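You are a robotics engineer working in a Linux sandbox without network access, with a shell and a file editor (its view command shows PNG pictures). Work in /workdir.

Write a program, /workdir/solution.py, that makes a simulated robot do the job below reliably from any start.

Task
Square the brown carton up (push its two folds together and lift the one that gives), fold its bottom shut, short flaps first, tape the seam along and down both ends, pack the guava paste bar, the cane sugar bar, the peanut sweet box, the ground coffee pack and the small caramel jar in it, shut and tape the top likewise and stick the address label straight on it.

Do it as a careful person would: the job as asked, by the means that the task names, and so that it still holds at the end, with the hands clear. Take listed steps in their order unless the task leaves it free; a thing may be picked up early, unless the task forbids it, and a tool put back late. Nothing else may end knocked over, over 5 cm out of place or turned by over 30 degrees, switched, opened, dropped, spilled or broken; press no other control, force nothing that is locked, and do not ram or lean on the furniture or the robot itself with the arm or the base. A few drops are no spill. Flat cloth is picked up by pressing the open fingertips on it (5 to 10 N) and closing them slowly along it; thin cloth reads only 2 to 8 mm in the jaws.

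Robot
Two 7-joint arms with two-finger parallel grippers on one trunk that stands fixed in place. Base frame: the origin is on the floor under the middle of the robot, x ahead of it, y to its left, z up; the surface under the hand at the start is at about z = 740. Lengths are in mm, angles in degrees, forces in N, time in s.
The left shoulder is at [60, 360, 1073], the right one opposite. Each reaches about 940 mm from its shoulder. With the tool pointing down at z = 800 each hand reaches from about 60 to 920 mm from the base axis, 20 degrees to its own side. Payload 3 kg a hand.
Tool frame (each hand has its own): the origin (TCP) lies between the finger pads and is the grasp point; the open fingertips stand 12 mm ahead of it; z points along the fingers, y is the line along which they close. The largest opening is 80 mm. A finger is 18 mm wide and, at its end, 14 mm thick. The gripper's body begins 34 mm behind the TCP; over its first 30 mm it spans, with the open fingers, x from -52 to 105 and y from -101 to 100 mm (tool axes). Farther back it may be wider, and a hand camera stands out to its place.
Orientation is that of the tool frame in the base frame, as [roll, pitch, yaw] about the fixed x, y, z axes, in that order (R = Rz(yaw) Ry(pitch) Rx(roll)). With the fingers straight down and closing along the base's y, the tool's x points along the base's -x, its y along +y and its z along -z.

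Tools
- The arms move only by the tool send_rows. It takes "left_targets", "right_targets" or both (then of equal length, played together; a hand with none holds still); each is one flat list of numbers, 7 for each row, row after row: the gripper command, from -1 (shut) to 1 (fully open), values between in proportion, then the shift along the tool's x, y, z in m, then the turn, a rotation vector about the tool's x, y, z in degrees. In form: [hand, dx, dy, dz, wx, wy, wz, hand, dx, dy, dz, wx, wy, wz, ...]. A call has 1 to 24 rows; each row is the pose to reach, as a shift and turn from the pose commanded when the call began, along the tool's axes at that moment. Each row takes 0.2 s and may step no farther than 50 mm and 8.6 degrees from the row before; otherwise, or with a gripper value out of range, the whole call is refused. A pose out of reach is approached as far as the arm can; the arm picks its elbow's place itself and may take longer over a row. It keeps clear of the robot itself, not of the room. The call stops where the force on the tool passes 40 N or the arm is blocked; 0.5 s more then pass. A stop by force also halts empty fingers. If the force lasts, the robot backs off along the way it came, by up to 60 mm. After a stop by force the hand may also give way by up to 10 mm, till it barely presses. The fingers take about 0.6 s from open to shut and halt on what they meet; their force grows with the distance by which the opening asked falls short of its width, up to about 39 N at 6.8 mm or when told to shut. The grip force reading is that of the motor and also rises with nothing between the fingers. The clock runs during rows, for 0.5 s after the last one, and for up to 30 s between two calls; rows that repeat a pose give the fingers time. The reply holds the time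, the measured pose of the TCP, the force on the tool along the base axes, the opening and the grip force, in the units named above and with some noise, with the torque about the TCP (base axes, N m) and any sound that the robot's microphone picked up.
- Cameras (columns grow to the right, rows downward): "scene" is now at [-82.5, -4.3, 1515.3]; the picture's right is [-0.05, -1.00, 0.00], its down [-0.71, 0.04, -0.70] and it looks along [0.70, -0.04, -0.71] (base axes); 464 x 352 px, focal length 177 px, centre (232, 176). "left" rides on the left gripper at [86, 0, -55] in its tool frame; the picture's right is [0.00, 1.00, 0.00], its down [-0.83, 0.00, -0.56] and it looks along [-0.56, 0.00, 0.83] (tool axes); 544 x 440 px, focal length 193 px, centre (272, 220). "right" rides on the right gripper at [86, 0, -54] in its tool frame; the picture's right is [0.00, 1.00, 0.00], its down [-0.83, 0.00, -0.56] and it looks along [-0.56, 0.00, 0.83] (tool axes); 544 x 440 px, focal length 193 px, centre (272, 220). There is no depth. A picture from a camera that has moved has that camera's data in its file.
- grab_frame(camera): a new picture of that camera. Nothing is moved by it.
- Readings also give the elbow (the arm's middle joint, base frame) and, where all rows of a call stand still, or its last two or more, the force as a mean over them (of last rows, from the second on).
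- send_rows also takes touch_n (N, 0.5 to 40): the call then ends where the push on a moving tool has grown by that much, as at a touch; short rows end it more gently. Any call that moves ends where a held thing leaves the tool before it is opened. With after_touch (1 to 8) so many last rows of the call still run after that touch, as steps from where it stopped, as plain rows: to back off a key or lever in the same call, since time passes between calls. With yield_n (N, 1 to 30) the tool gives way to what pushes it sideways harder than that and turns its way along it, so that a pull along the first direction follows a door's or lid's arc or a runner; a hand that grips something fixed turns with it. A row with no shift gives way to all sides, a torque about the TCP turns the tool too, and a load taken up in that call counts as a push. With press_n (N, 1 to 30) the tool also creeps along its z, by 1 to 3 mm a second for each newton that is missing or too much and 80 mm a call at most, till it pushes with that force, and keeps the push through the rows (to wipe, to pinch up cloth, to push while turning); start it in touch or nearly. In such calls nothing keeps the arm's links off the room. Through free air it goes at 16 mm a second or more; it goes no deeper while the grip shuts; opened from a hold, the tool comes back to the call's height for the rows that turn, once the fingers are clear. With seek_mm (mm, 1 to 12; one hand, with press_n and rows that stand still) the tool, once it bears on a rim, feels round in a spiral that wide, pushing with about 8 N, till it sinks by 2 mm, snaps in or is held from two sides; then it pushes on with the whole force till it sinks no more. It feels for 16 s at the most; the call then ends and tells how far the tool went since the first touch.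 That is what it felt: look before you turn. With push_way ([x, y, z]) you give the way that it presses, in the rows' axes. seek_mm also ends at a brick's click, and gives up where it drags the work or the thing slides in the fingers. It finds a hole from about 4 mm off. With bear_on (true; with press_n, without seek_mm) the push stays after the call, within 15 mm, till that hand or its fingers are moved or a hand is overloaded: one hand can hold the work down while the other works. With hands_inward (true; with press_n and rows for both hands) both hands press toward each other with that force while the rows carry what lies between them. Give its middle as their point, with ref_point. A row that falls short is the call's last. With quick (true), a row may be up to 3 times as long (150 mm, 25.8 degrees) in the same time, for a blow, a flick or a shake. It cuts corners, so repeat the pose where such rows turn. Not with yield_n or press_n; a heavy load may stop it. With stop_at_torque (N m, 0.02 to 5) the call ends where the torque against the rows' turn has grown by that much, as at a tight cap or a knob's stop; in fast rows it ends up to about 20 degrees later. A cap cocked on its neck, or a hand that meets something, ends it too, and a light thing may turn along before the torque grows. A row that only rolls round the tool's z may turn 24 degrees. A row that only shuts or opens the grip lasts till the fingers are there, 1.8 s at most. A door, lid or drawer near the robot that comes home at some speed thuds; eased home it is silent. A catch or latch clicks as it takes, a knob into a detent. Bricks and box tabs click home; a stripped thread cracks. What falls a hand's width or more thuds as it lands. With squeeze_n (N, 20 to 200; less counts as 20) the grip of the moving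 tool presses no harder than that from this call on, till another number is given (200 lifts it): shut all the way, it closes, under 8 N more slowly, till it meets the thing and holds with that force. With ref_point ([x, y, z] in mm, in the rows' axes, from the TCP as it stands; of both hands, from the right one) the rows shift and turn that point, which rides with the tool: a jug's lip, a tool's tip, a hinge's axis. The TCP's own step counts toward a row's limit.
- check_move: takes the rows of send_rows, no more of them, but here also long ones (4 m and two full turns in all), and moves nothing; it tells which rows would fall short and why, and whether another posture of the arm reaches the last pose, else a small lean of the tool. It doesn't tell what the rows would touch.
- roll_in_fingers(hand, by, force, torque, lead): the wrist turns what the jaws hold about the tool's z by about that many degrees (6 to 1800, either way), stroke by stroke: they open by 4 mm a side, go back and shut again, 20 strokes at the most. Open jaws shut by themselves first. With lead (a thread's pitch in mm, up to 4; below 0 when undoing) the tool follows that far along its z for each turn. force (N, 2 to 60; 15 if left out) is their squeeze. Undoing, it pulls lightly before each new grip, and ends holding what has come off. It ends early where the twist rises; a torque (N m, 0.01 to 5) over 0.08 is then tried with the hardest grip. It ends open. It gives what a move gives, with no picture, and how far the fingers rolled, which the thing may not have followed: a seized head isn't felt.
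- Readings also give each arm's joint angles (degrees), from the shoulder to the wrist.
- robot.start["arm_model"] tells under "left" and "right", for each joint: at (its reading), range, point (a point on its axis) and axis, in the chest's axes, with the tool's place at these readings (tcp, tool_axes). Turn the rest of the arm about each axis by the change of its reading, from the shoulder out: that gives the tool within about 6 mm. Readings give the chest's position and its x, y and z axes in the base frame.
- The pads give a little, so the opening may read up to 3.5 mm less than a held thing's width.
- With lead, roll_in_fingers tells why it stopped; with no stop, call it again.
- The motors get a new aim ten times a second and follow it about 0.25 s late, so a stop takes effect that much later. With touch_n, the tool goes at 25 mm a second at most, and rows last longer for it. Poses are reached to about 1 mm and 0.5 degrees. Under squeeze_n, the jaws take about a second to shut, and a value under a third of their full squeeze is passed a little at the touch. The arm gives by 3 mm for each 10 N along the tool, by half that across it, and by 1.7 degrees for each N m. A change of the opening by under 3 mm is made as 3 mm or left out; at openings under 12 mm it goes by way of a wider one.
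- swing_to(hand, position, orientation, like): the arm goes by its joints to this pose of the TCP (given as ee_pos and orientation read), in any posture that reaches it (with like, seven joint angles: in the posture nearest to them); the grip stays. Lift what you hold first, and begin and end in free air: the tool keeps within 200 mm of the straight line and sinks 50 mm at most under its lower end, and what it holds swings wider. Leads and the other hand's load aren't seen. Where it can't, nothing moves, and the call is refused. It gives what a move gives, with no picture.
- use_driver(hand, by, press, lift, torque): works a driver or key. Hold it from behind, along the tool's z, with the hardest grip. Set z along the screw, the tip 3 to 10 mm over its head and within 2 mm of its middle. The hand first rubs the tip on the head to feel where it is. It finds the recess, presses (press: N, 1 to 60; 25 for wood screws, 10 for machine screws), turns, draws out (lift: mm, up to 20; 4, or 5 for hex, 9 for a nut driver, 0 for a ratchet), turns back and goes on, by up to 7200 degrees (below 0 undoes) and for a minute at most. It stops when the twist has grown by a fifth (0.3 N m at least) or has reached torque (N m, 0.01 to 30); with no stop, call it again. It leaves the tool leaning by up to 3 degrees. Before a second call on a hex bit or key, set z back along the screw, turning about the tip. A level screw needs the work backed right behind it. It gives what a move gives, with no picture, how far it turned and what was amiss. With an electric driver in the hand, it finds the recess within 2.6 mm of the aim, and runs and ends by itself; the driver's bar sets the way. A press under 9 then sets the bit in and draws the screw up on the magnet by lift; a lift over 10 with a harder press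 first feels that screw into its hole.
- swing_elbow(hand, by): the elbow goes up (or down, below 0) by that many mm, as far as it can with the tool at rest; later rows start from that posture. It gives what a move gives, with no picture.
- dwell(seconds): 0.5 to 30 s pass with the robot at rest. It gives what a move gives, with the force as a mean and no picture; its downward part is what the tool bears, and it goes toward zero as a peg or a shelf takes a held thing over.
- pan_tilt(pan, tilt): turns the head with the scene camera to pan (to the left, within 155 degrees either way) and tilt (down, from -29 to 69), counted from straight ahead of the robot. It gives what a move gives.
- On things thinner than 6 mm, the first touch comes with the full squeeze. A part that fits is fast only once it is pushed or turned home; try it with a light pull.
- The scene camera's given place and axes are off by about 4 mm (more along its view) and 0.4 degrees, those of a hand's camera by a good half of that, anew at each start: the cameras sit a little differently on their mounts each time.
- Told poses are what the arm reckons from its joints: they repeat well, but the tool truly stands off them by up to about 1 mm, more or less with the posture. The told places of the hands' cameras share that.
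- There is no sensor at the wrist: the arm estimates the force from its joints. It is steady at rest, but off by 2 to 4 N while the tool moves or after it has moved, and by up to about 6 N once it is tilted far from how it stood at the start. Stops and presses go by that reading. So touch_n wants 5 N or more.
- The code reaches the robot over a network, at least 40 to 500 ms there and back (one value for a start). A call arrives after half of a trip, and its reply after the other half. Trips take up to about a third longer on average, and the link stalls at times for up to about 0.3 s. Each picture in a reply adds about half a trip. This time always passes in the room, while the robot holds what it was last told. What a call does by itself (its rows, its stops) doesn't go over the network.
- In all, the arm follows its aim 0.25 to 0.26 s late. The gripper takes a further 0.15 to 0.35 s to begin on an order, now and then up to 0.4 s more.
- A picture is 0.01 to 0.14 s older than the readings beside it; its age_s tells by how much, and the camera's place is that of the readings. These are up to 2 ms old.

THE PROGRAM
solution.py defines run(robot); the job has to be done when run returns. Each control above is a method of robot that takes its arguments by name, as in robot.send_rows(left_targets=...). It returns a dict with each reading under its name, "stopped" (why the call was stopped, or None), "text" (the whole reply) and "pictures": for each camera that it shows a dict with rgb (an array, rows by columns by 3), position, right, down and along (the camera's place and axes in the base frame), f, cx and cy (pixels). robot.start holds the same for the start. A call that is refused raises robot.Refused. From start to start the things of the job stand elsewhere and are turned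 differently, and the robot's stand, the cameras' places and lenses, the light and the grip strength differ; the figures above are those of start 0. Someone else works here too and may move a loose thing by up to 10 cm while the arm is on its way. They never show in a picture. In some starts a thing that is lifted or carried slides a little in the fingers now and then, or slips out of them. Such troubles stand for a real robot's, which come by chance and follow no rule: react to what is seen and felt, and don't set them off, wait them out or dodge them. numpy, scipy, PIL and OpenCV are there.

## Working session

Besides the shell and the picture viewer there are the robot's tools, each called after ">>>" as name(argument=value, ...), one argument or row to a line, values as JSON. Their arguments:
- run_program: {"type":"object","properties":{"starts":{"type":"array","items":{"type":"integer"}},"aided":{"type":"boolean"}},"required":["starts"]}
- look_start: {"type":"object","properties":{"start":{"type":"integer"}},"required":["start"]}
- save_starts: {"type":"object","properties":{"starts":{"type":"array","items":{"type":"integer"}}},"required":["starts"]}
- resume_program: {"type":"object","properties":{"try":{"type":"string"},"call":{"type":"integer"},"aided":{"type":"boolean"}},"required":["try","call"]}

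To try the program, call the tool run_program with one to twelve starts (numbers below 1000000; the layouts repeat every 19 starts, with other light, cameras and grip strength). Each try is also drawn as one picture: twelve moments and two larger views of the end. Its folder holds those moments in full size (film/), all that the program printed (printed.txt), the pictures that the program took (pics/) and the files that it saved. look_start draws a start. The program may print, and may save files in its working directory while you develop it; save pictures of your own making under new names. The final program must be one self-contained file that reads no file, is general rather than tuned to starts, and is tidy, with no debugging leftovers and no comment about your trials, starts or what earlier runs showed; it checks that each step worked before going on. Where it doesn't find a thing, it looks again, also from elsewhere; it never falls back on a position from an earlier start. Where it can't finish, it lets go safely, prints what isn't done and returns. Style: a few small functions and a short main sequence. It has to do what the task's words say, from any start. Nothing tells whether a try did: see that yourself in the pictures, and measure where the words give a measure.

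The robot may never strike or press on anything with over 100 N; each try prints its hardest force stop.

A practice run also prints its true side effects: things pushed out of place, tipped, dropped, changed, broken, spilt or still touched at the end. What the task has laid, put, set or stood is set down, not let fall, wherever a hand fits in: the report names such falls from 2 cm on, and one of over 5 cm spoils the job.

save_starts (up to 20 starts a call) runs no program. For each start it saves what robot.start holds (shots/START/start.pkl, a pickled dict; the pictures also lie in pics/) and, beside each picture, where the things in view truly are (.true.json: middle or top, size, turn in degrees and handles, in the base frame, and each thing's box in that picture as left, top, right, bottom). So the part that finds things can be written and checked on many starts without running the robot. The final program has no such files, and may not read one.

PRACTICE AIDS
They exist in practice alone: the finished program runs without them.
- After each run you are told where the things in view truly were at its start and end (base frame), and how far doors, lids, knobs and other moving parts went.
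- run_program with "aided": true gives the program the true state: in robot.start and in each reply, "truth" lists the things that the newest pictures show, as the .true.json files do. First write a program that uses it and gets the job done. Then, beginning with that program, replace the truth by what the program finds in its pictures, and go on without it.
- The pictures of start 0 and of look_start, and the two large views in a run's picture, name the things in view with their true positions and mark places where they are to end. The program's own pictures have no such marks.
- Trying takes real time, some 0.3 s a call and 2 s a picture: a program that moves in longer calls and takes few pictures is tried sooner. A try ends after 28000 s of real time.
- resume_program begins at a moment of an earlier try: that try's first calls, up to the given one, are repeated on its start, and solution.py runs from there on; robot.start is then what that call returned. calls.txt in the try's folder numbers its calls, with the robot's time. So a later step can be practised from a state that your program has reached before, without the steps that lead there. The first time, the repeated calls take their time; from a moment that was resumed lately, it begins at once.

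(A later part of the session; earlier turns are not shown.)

>>> resume_program(
  try="134_start143",
  call=171,
  aided=true,
)

```text
start 143: the program ran to its end; ended at 865 s after 222 calls; force stops 1, the hardest at 47 N; side effects: none; picture: runs/143_start143/film.png
truly, at the start (base frame, mm): guava paste bar middle [806.0, 346.0, 756.0], turned -155.0 degrees; brown carton inside top [665.0, 25.0, 828.0], turned -90.0 degrees; cane sugar bar middle [671.0, 233.0, 754.0], turned 81.0 degrees; peanut sweet box middle [859.0, 243.0, 757.0], turned 49.0 degrees; ground coffee pack middle [708.0, 439.0, 759.0], turned -9.0 degrees; small caramel jar middle [587.0, 319.0, 770.0], turned 78.0 degrees; address label middle [695.0, -535.0, 815.0], turned -90.0 degrees; brown carton back bottom flap middle [616.0, -145.0, 752.0], turned to 0.0 degrees (shut 90.0, open 0.0); brown carton back wall middle [710.0, -145.0, 752.0], turned to 178.0 degrees (shut 90.0, open 0.0); red tape gun middle [724.0, -366.0, 769.0], turned 2.0 degrees; brown carton back top flap middle [804.0, -145.0, 752.0], turned to 0.0 degrees (shut 90.0, open 0.0); brown carton front bottom flap middle [616.0, 25.0, 742.0], turned to 0.0 degrees (shut 90.0, open 0.0); brown carton left bottom flap middle [620.0, 60.0, 749.0], turned to 0.0 degrees (shut 90.0, open 0.0); brown carton left wall middle [710.0, 60.0, 749.0], turned to 2.0 degrees (shut 90.0, open 0.0); brown carton front top flap middle [804.0, 25.0, 742.0], turned to 0.0 degrees (shut 90.0, open 0.0); brown carton left top flap middle [800.0, 60.0, 749.0], turned to 0.0 degrees (shut 90.0, open 0.0)
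truly, at the end (base frame, mm): brown carton middle [686.0, 32.0, 876.0], turned 143.0 degrees; guava paste bar middle [806.0, 346.0, 756.0], turned -155.0 degrees; brown carton inside top [634.0, -37.0, 921.0], turned 143.0 degrees; cane sugar bar middle [600.0, 432.0, 754.0], turned 90.0 degrees; peanut sweet box middle [859.0, 243.0, 757.0], turned 49.0 degrees; ground coffee pack middle [708.0, 439.0, 759.0], turned -9.0 degrees; small caramel jar middle [587.0, 319.0, 770.0], turned 78.0 degrees; address label middle [695.0, -535.0, 815.0], turned -90.0 degrees; brown carton right bottom flap middle [567.0, 12.0, 923.0], turned to 90.0 degrees (shut 90.0, open 0.0); brown carton left bottom flap middle [695.0, -81.0, 923.0], turned to 90.0 degrees (shut 90.0, open 0.0); brown carton right wall middle [534.0, 39.0, 876.0], turned to 87.7 degrees (shut 90.0, open 0.0); brown carton left wall middle [728.0, -109.0, 876.0], turned to 87.7 degrees (shut 90.0, open 0.0); brown carton back bottom flap middle [602.0, -67.0, 927.0], turned to 90.1 degrees (shut 90.0, open 0.0); brown carton front bottom flap middle [660.0, -2.0, 927.0], turned to 90.3 degrees (shut 90.0, open 0.0); brown carton back wall middle [576.0, -102.0, 876.0], turned to 92.3 degrees (shut 90.0, open 0.0); brown carton right top flap middle [534.0, 39.0, 787.0], turned to -0.1 degrees (shut 90.0, open 0.0)
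truly, parts that move: brown carton back bottom flap turns from 90 (shut) to 0 (open) degrees: 0 at the start, 0 to 90.3 on the way, 90.1 at the end; brown carton back wall turns from 90 (shut) to 0 (open) degrees: 178 at the start, 90 to 178 on the way, 92.3 at the end; brown carton back top flap turns from 90 (shut) to 0 (open) degrees: 0 at the start, 0 to 2.9 on the way, 0.2 at the end; brown carton front bottom flap turns from 90 (shut) to 0 (open) degrees: 0 at the start, 0 to 90.3 on the way, 90.3 at the end; brown carton left bottom flap turns from 90 (shut) to 0 (open) degrees: 0 at the start, 0 to 90 on the way, 90 at the end; brown carton left wall turns from 90 (shut) to 0 (open) degrees: 2 at the start, 2 to 90.1 on the way, 87.7 at the end; brown carton front top flap turns from 90 (shut) to 0 (open) degrees: 0 at the start, 0 to 1.6 on the way, 0.9 at the end; brown carton left top flap turns from 90 (shut) to 0 (open) degrees: 0 at the start, 0 to 0 on the way, -0 at the end
```

```bash
cd /workdir/dev; cut -c1-130 ../runs/143_start143/log.txt | grep -v let_go | head -70
```

```text
STEP 7 tape the bottom n=171 t=362
  172 t366 lookouts>swing r[620 -330 1100] F[-1 1 0] w29.9 q[-6 1 10 113 0 66 3]
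FIT 173 tape gun 0.44 852 -362 47
FIT 173 tape gun 0.81 932 -245 56
FIT 173 tape gun 0.44 850 -362 46
FIT 173 tape gun 0.92 936 -246 -108
FIT 173 tape gun 0.91 935 -248 -107
FIT 173 tape gun 0.91 935 -248 -107
  174 t369 lookouts>swing r[700 -480 1061] F[0 0 0] w29.9 q[-11 19 0 95 0 66 -11]
FIT 175 tape gun 0.38 844 -357 40 | err -93.0 -111.2 151.0 tilt 176
FIT 175 tape gun 0.32 932 -236 -128 | err -5.0 10.0 -17.0 tilt 176
FIT 175 tape gun 0.62 960 -207 52 | err 23.0 39.0 162.7 tilt 176
FIT 175 tape gun 0.84 939 -241 -108 | err 2.0 5.2 2.8 tilt 176
FIT 175 tape gun 0.86 948 -217 72 | err 11.0 28.8 -177.5 tilt 176
FIT 175 tape gun 0.84 939 -242 -109 | err 2.2 3.5 2.3 tilt 176
  176 t376 draw_gun_near>swing r[800 -354 960] F[-1 1 1] w29.9 q[-11 37 14 85 -10 52 -174]
  177 t378 find_gun>draw_gun_near r[846 -356 822] F[0 1 0] w0.0
  178 t381 draw_gun_near>press r[847 -356 810] F[-6 0 17] w0.0
  179 t385 draw_gun_near>rub r[713 -316 809] F[6 0 15] w0.0
  180 t386 find_gun>draw_gun_near r[709 -316 949] F[-1 2 1] w0.0
  181 t391 lookouts>swing r[621 -330 1100] F[0 1 -1] w0.0 q[0 1 4 113 0 66 3]
FIT 182 tape gun 0.37 721 -309 43 | err -83.0 -107.8 152.8 tilt 176
FIT 182 tape gun 0.37 717 -314 44 | err -87.0 -113.5 154.0 tilt 176
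FIT 182 tape gun 0.33 801 -192 -130 | err -3.0 8.8 -19.8 tilt 176
FIT 182 tape gun 0.78 812 -176 72 | err 8.5 25.0 -178.5 tilt 176
FIT 182 tape gun 0.78 812 -176 71 | err 8.0 24.5 -179.0 tilt 176
FIT 182 tape gun 0.92 804 -202 -108 | err 0.0 -0.5 1.9 tilt 176
  183 t397 approach>swing r[786 -256 976] F[0 -1 -1] w0.0 q[16 35 -15 86 33 56 96]
  184 t398 approach>approach r[786 -256 886] F[-1 0 -1] w40.0
FIT 185 tape gun 1.00 814 -176 71 | err 9.5 24.5 -179.2 tilt 176
FELT room tape g 47
  186 t400 hold_gun>take r[796 -228 801] F[0 0 -1] w40.0
  187 t403 hold_gun>take r[801 -216 770] F[-2 -3 8] w40.0
  188 t405 take>grip r[800 -214 770] F[-1 -2 9] w22.1
  189 t412 find_gun>turn_gun_over r[846 -84 1048] F[0 0 -5] w21.8 right hand out of reach, approached as far as the arm can: row 2
FAIL 7 tape the bottom Failed a pose was out of reach @ tape_shut>lay_out_for_taping>find_gun>turn_gun_over>move><genexpr>>play>re
    bbf=53 btf=2 fbf=36 ftf=1 lbf=88 lw=88 rbf=89
PRINT Trouble at 'tape the bottom': a pose was out of reach
  202 t438 park>swing r[620 -330 1100] F[0 0 0] w39.8 q[8 1 -5 113 0 66 3]
  207 t448 park>swing l[620 330 1100] F[0 0 2] w49.9 q[3 1 0 113 0 66 3]
  208 t451 measure_carton>swing l[599 200 1190] F[2 -1 0] w49.9 q[7 -3 2 107 23 73 -87]
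  209 t454 measure_carton>swing r[600 -240 1190] F[0 0 0] w39.8 q[10 -4 -4 108 22 75 -90]
FIT 210 card 0.98 bottom up 618 -21 -45.8 c89 flaps [84 97 36 54] | true in [620 -24 921] yaw 134.0 bw [553 -80 876] bbf=53 btf=2 
STEP 7 tape the bottom n=211 t=454
  212 t460 lookouts>swing r[620 -330 1100] F[0 1 1] w39.8 q[7 1 -4 113 0 66 3]
FIT 213 tape gun 0.36 716 -311 40 | err -91.0 -112.2 149.0 tilt 176
FIT 213 tape gun 0.37 716 -313 42 | err -90.5 -114.0 151.0 tilt 176
FIT 213 tape gun 0.31 806 -192 66 | err -1.0 7.2 175.5 tilt 176
FIT 213 tape gun 0.77 813 -176 74 | err 6.0 23.5 -177.2 tilt 176
FIT 213 tape gun 0.90 806 -199 -107 | err -1.0 0.0 1.9 tilt 176
FIT 213 tape gun 0.90 805 -200 -107 | err -1.8 -1.2 2.0 tilt 176
  214 t466 approach>swing r[802 -213 984] F[0 1 -1] w39.8 q[25 46 -22 65 16 72 110]
  215 t467 approach>approach r[802 -215 894] F[0 2 0] w39.8
FIT 216 tape gun 1.00 818 -170 72 | err 10.5 29.5 -178.8 tilt 176
FELT room tape g 39
  217 t469 hold_gun>take r[805 -208 804] F[0 1 0] w39.8 the right forearm leant on something, up to 6 N
  218 t471 hold_gun>take r[805 -208 763] F[0 0 -1] w39.8 the right forearm leant on something, up to 7 N
  219 t473 take>grip r[806 -207 764] F[0 1 0] w21.8
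  220 t479 find_gun>turn_gun_over r[828 -140 991] F[0 0 -5] w21.8 right hand out of reach, approached as far as the arm can: row 1
FAIL 7 tape the bottom Failed a pose was out of reach @ tape_shut>lay_out_for_taping>find_gun>turn_gun_over>move><genexpr>>play>re
    bbf=52 btf=2 fbf=27 lbf=87 lw=89 rbf=88
PRINT Trouble at 'tape the bottom': a pose was out of reach
  232 t503 park>swing r[620 -330 1100] F[0 0 0] w39.8 q[6 1 -3 113 0 66 3]
  237 t514 park>swing l[620 330 1099] F[2 1 2] w49.9 q[5 1 -2 113 0 66 3]
  238 t517 measure_carton>swing l[600 200 1190] F[0 -1 1] w49.9 q[9 -3 1 107 23 73 -87]
  239 t520 measure_carton>swing r[600 -240 1190] F[0 -2 -2] w39.8 q[8 -4 -2 108 23 75 -91]
FIT 240 card 0.98 bottom up 604 -12 -51.1 c91 flaps [82 89 30 52] | true in [620 -24 921] yaw 134.0 bw [535 -67 876] bbf=52 btf=2 
STEP 7 tape the bottom n=241 t=520
  242 t526 lookouts>swing r[620 -331 1100] F[-1 1 0] w39.8 q[5 1 -2 113 0 66 3]
FIT 243 tape gun 0.37 730 -315 47 | err -79.2 -116.0 155.0 tilt 176
```

```bash
cd /workdir/dev; cut -c1-150 ../runs/143_start143/log.txt | grep -v "let_go\|park\|measure_carton\|PRINT\|bbf=" | tail -n +66 | grep -v "FIT.*tape gun 0.[2-7]" | head -90
```

```text
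  248 t536 approach>approach r[815 -185 895] F[0 1 0] w39.8
FIT 249 tape gun 0.99 804 -217 -108 | err -4.8 -18.2 0.1 tilt 176
FELT room tape g 41
  250 t538 hold_gun>take r[816 -179 803] F[0 1 -1] w39.8
  251 t540 hold_gun>take r[817 -179 764] F[0 1 0] w39.8 the right forearm leant on something, up to 5 N
  252 t542 take>grip r[817 -179 764] F[0 2 0] w21.8
  253 t546 find_gun>turn_gun_over r[812 -197 885] F[0 1 0] w0.0 stopped in row 8 (right hand): the held thing left the tool; the commanded pose is now
FAIL 7 tape the bottom Failed it slipped out of the fingers @ tape_shut>lay_out_for_taping>find_gun>turn_gun_over>move><genexpr>>play>call>call
STEP 7 tape the bottom n=270 t=575
  271 t581 lookouts>swing r[620 -330 1100] F[1 2 0] w29.9 q[2 1 1 113 0 66 3]
FIT 272 tape gun 0.91 844 -173 63 | err 11.0 25.0 177.4 tilt 176
FIT 272 tape gun 0.89 833 -199 -113 | err 0.0 -1.0 1.0 tilt 176
FIT 272 tape gun 0.89 833 -199 -113 | err 0.0 -1.0 1.0 tilt 176
  273 t586 approach>swing r[840 -183 983] F[0 0 -1] w29.9 q[9 52 4 54 6 68 -58]
  274 t587 approach>approach r[840 -183 892] F[-2 0 0] w40.0
FIT 275 tape gun 0.98 828 -214 -116 | err -5.5 -16.5 -1.6 tilt 176
  276 t590 approach>swing r[835 -199 982] F[0 0 -2] w40.0 q[8 49 4 59 6 66 -56]
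  277 t591 approach>approach r[836 -199 892] F[-1 1 0] w40.0
FIT 278 tape gun 0.95 830 -210 -115 | err -3.2 -12.5 -1.2 tilt 176
FELT room tape g 58
  279 t593 hold_gun>take r[843 -180 804] F[0 0 0] w40.0
  280 t596 hold_gun>take r[846 -175 764] F[0 2 -1] w40.0
  281 t598 take>grip r[846 -175 764] F[0 2 -1] w21.8
  282 t605 find_gun>turn_gun_over r[777 -323 1059] F[0 1 -4] w21.8
  283 t608 turn_gun_over>carry r[702 -397 1080] F[0 2 -4] w21.8
  284 t614 find_gun>turn_gun_over r[740 -403 1016] F[1 2 -4] w21.8
  285 t617 find_gun>turn_gun_over r[679 -392 1009] F[1 0 6] w22.1 stopped in row 9 (right hand): the force on the tool passed its limit at 47 N (the r
FAIL 7 tape the bottom Failed stopped in row 9 (right hand): the force on the tool passed its limit at 47 N (the readings are from after the stop); th
STEP 7 tape the bottom n=306 t=655
  307 t661 lookouts>swing r[620 -330 1100] F[-1 2 0] w39.8 q[6 1 -3 113 0 66 3]
FIT 308 tape gun 0.90 836 -198 -113 | err 0.0 1.5 1.6 tilt 176
FIT 308 tape gun 0.90 836 -198 -113 | err 0.0 1.5 1.6 tilt 176
FIT 308 tape gun 0.93 847 -174 63 | err 11.0 25.0 178.0 tilt 176
  309 t667 approach>swing r[835 -201 976] F[0 0 -1] w39.8 q[17 46 -13 68 31 60 108]
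  310 t668 approach>approach r[834 -202 886] F[-2 0 0] w39.8
FIT 311 tape gun 1.00 836 -200 -116 | err 0.0 -0.5 -0.6 tilt 176
FELT room tape g 57
  312 t670 hold_gun>take r[848 -175 802] F[0 -1 1] w39.8
  313 t673 hold_gun>take r[852 -164 763] F[-1 0 0] w39.8
  314 t675 take>grip r[852 -164 763] F[-1 0 0] w21.8
  315 t681 find_gun>turn_gun_over r[782 -312 1059] F[0 0 -5] w21.8
  316 t682 turn_gun_over>carry r[782 -312 1059] F[-1 0 -5] w21.8
  317 t690 carry>swing r[702 -397 1199] F[-1 0 -4] w21.8 q[-11 16 9 79 -2 85 -172]
  318 t691 turn_gun_over>carry r[702 -397 1081] F[0 1 -4] w21.8
  319 t697 find_gun>turn_gun_over r[751 -405 1026] F[1 2 7] w21.8
  320 t702 find_gun>turn_gun_over r[559 -372 832] F[0 1 -1] w21.8
  321 t704 find_gun>turn_gun_over r[554 -372 770] F[-1 1 -1] w21.8
  322 t706 turn_gun_over>grip r[554 -371 770] F[-1 1 0] w39.8
  323 t708 find_gun>turn_gun_over r[552 -372 919] F[0 1 0] w39.8
  324 t713 lookouts>swing r[620 -330 1100] F[0 1 -1] w39.8 q[-1 1 4 113 0 66 3]
FIT 325 tape gun 0.86 592 -382 -11 | err 2.2 -1.8 -0.6 tilt 0
  326 t718 shift_carton>swing l[592 136 1030] F[-1 0 2] w49.9 q[8 8 15 115 -2 57 -73]
  327 t720 shift_carton>swing r[597 -166 1030] F[1 0 0] w39.8 q[6 6 14 117 -2 57 -61]
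  328 t722 lay_out_for_taping>shift_carton l[592 136 990] F[0 0 0] w61.9 r[597 -167 990] F[1 1 -1] w61.9
  329 t723 shift_carton>carry_between l[594 135 918] F[1 0 2] w61.9 r[597 -167 917] F[-2 1 0] w61.9
  330 t725 shift_carton>carry_between l[590 126 916] F[-3 6 2] w50.2 r[601 -155 918] F[1 -5 -1] w50.2
  331 t726 shift_carton>carry_between l[590 124 916] F[-4 19 4] w50.7 r[603 -155 917] F[3 -16 0] w50.7
  332 t728 shift_carton>carry_between l[602 112 916] F[-7 18 6] w51.0 r[652 -163 917] F[5 -15 -1] w50.7
  333 t730 shift_carton>carry_between l[603 125 917] F[0 0 0] w61.9 r[649 -174 917] F[1 0 0] w61.6
  334 t731 shift_carton>carry_between l[602 124 1029] F[1 -1 2] w61.9 r[650 -174 1030] F[-1 1 -2] w61.6
  339 t738 tape_shut>swing l[667 131 1097] F[0 -1 2] w61.9 q[9 12 12 102 1 57 -20]
  340 t740 approach>swing r[586 -381 975] F[0 1 0] w61.6 q[21 -2 -26 147 -21 10 -154]
  341 t742 approach>approach r[585 -380 886] F[0 1 -1] w39.8
FIT 342 tape gun 0.85 590 -378 -11 | err 0.5 1.8 -0.6 tilt 0
FELT room tape g 14
  343 t744 hold_gun>take r[622 -384 806] F[0 1 0] w39.8
  344 t746 hold_gun>take r[640 -387 768] F[0 3 1] w39.8
  345 t748 take>grip r[640 -387 768] F[0 3 0] w21.8
  346 t750 tape_shut>take_gun r[640 -388 798] F[0 2 -6] w21.8
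  347 t752 tape_shut>take_gun r[639 -388 929] F[0 2 -4] w21.8
  348 t756 tape_shut>tape_far_end r[780 -290 1086] F[0 0 -4] w21.8
  349 t759 tape_far_end>swing r[892 -254 1049] F[-1 -1 -4] w21.8 q[-30 68 54 57 33 56 -36]
  350 t761 tape_far_end>hold_down l[570 14 1003] F[2 1 2] w79.8
  351 t764 tape_far_end>hold_down l[572 15 951] F[2 -1 11] w79.6
  352 t766 hold_down>press l[572 15 942] F[-5 3 28] w79.0
  353 t768 tape_shut>tape_far_end r[886 -248 946] F[-1 -1 -6] w21.8
  354 t772 g>feel_wall r[863 -230 947] F[-1 -1 -5] w21.8 heard: rip stopped in row 10 (right hand): the force on the tool changed by as much as was as
FELT feel_wall 137.2
  355 t774 tape_shut>tape_far_end r[866 -230 970] F[3 -4 -1] w21.8 heard: rip
  356 t778 tape_shut>tape_far_end r[806 -180 1106] F[0 0 -4] w21.8
  357 t780 tape_far_end>elbow r[806 -180 1106] F[0 -1 -4] w21.8 q[-51 84 92 94 -50 31 -11]
  358 t782 tape_shut>tape_far_end r[766 -148 1128] F[0 -2 -4] w21.8
  359 t783 tape_far_end>elbow r[766 -148 1128] F[0 -1 -4] w21.8 q[-53 84 94 102 -74 29 0]
  360 t785 tape_shut>tape_far_end r[722 -111 1134] F[0 0 -4] w21.8
  361 t787 feel_top>press r[722 -111 1127] F[0 0 7] w21.8
FELT feel_top -0.1
  362 t790 along_top>rub r[658 -57 1127] F[0 0 6] w21.8 heard: rip, rip
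  363 t792 tape_seam>release l[571 16 964] F[-1 1 -1] w79.8
  364 t794 tape_seam>release l[679 146 1043] F[1 -1 2] w79.8
  365 t799 tape_seam>hold_down l[645 42 961] F[0 -2 1] w79.8
```

```bash
cd /workdir/dev; ls; wc -l p/*
```

```text
bld.py
bx.sh
col.py
cst.py
dbg.py
e1.py
e10.py
e11.py
e12.py
e13.py
e14.py
e15.py
e16.py
e2.py
e3.py
e4.py
e5.py
e6.py
e7.py
e8.py
e8tape.py
e9.py
ed.py
ev.py
f1.sh
fake.py
fl.py
fp.py
geo.py
gp.py
kin.py
last.sh
lay.json
ld.py
lg.sh
lib0.py
log.txt
mk.sh
mklay.py
mont.py
p
p_106
p_109
p_117
p_119
p_128
p_131
p_134
pk.py
plan.py
ps.py
sh.sh
show.sh
slips.py
sm.sh
sq.py
t1.py
t10.py
t11.py
t12.py
t13.py
t2.py
t20.py
t21.py
t22.py
t23.py
t24.py
t25.py
t26.py
t27.py
t28.py
t29.py
t3.py
t30.py
t31.py
t32.py
t4.py
t40.py
t41.py
t42.py
t5.py
t50.py
t51.py
t52.py
t53.py
t6.py
t7.py
t8.py
t9.py
tail.py
tails.py
tc.py
th.py
th2.py
tp.py
tr.sh
unf.py
vis.py
vis2.py
vis3.py
vis4.py
vt1.py
vt2.py
x.py
x1.py
x_drop.py
x_lab.py
x_lab0.py
x_lab2.py
x_sw.py
xp.py
  292 p/a_core.py
  150 p/b_shapes.py
  146 p/c_see.py
  141 p/d_bench.py
  152 p/e_square.py
  104 p/f_flaps.py
  280 p/g_tape.py
   79 p/h_flip.py
  107 p/i_pack.py
   82 p/j_label.py
   66 p/k_main.py
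 1599 total
```

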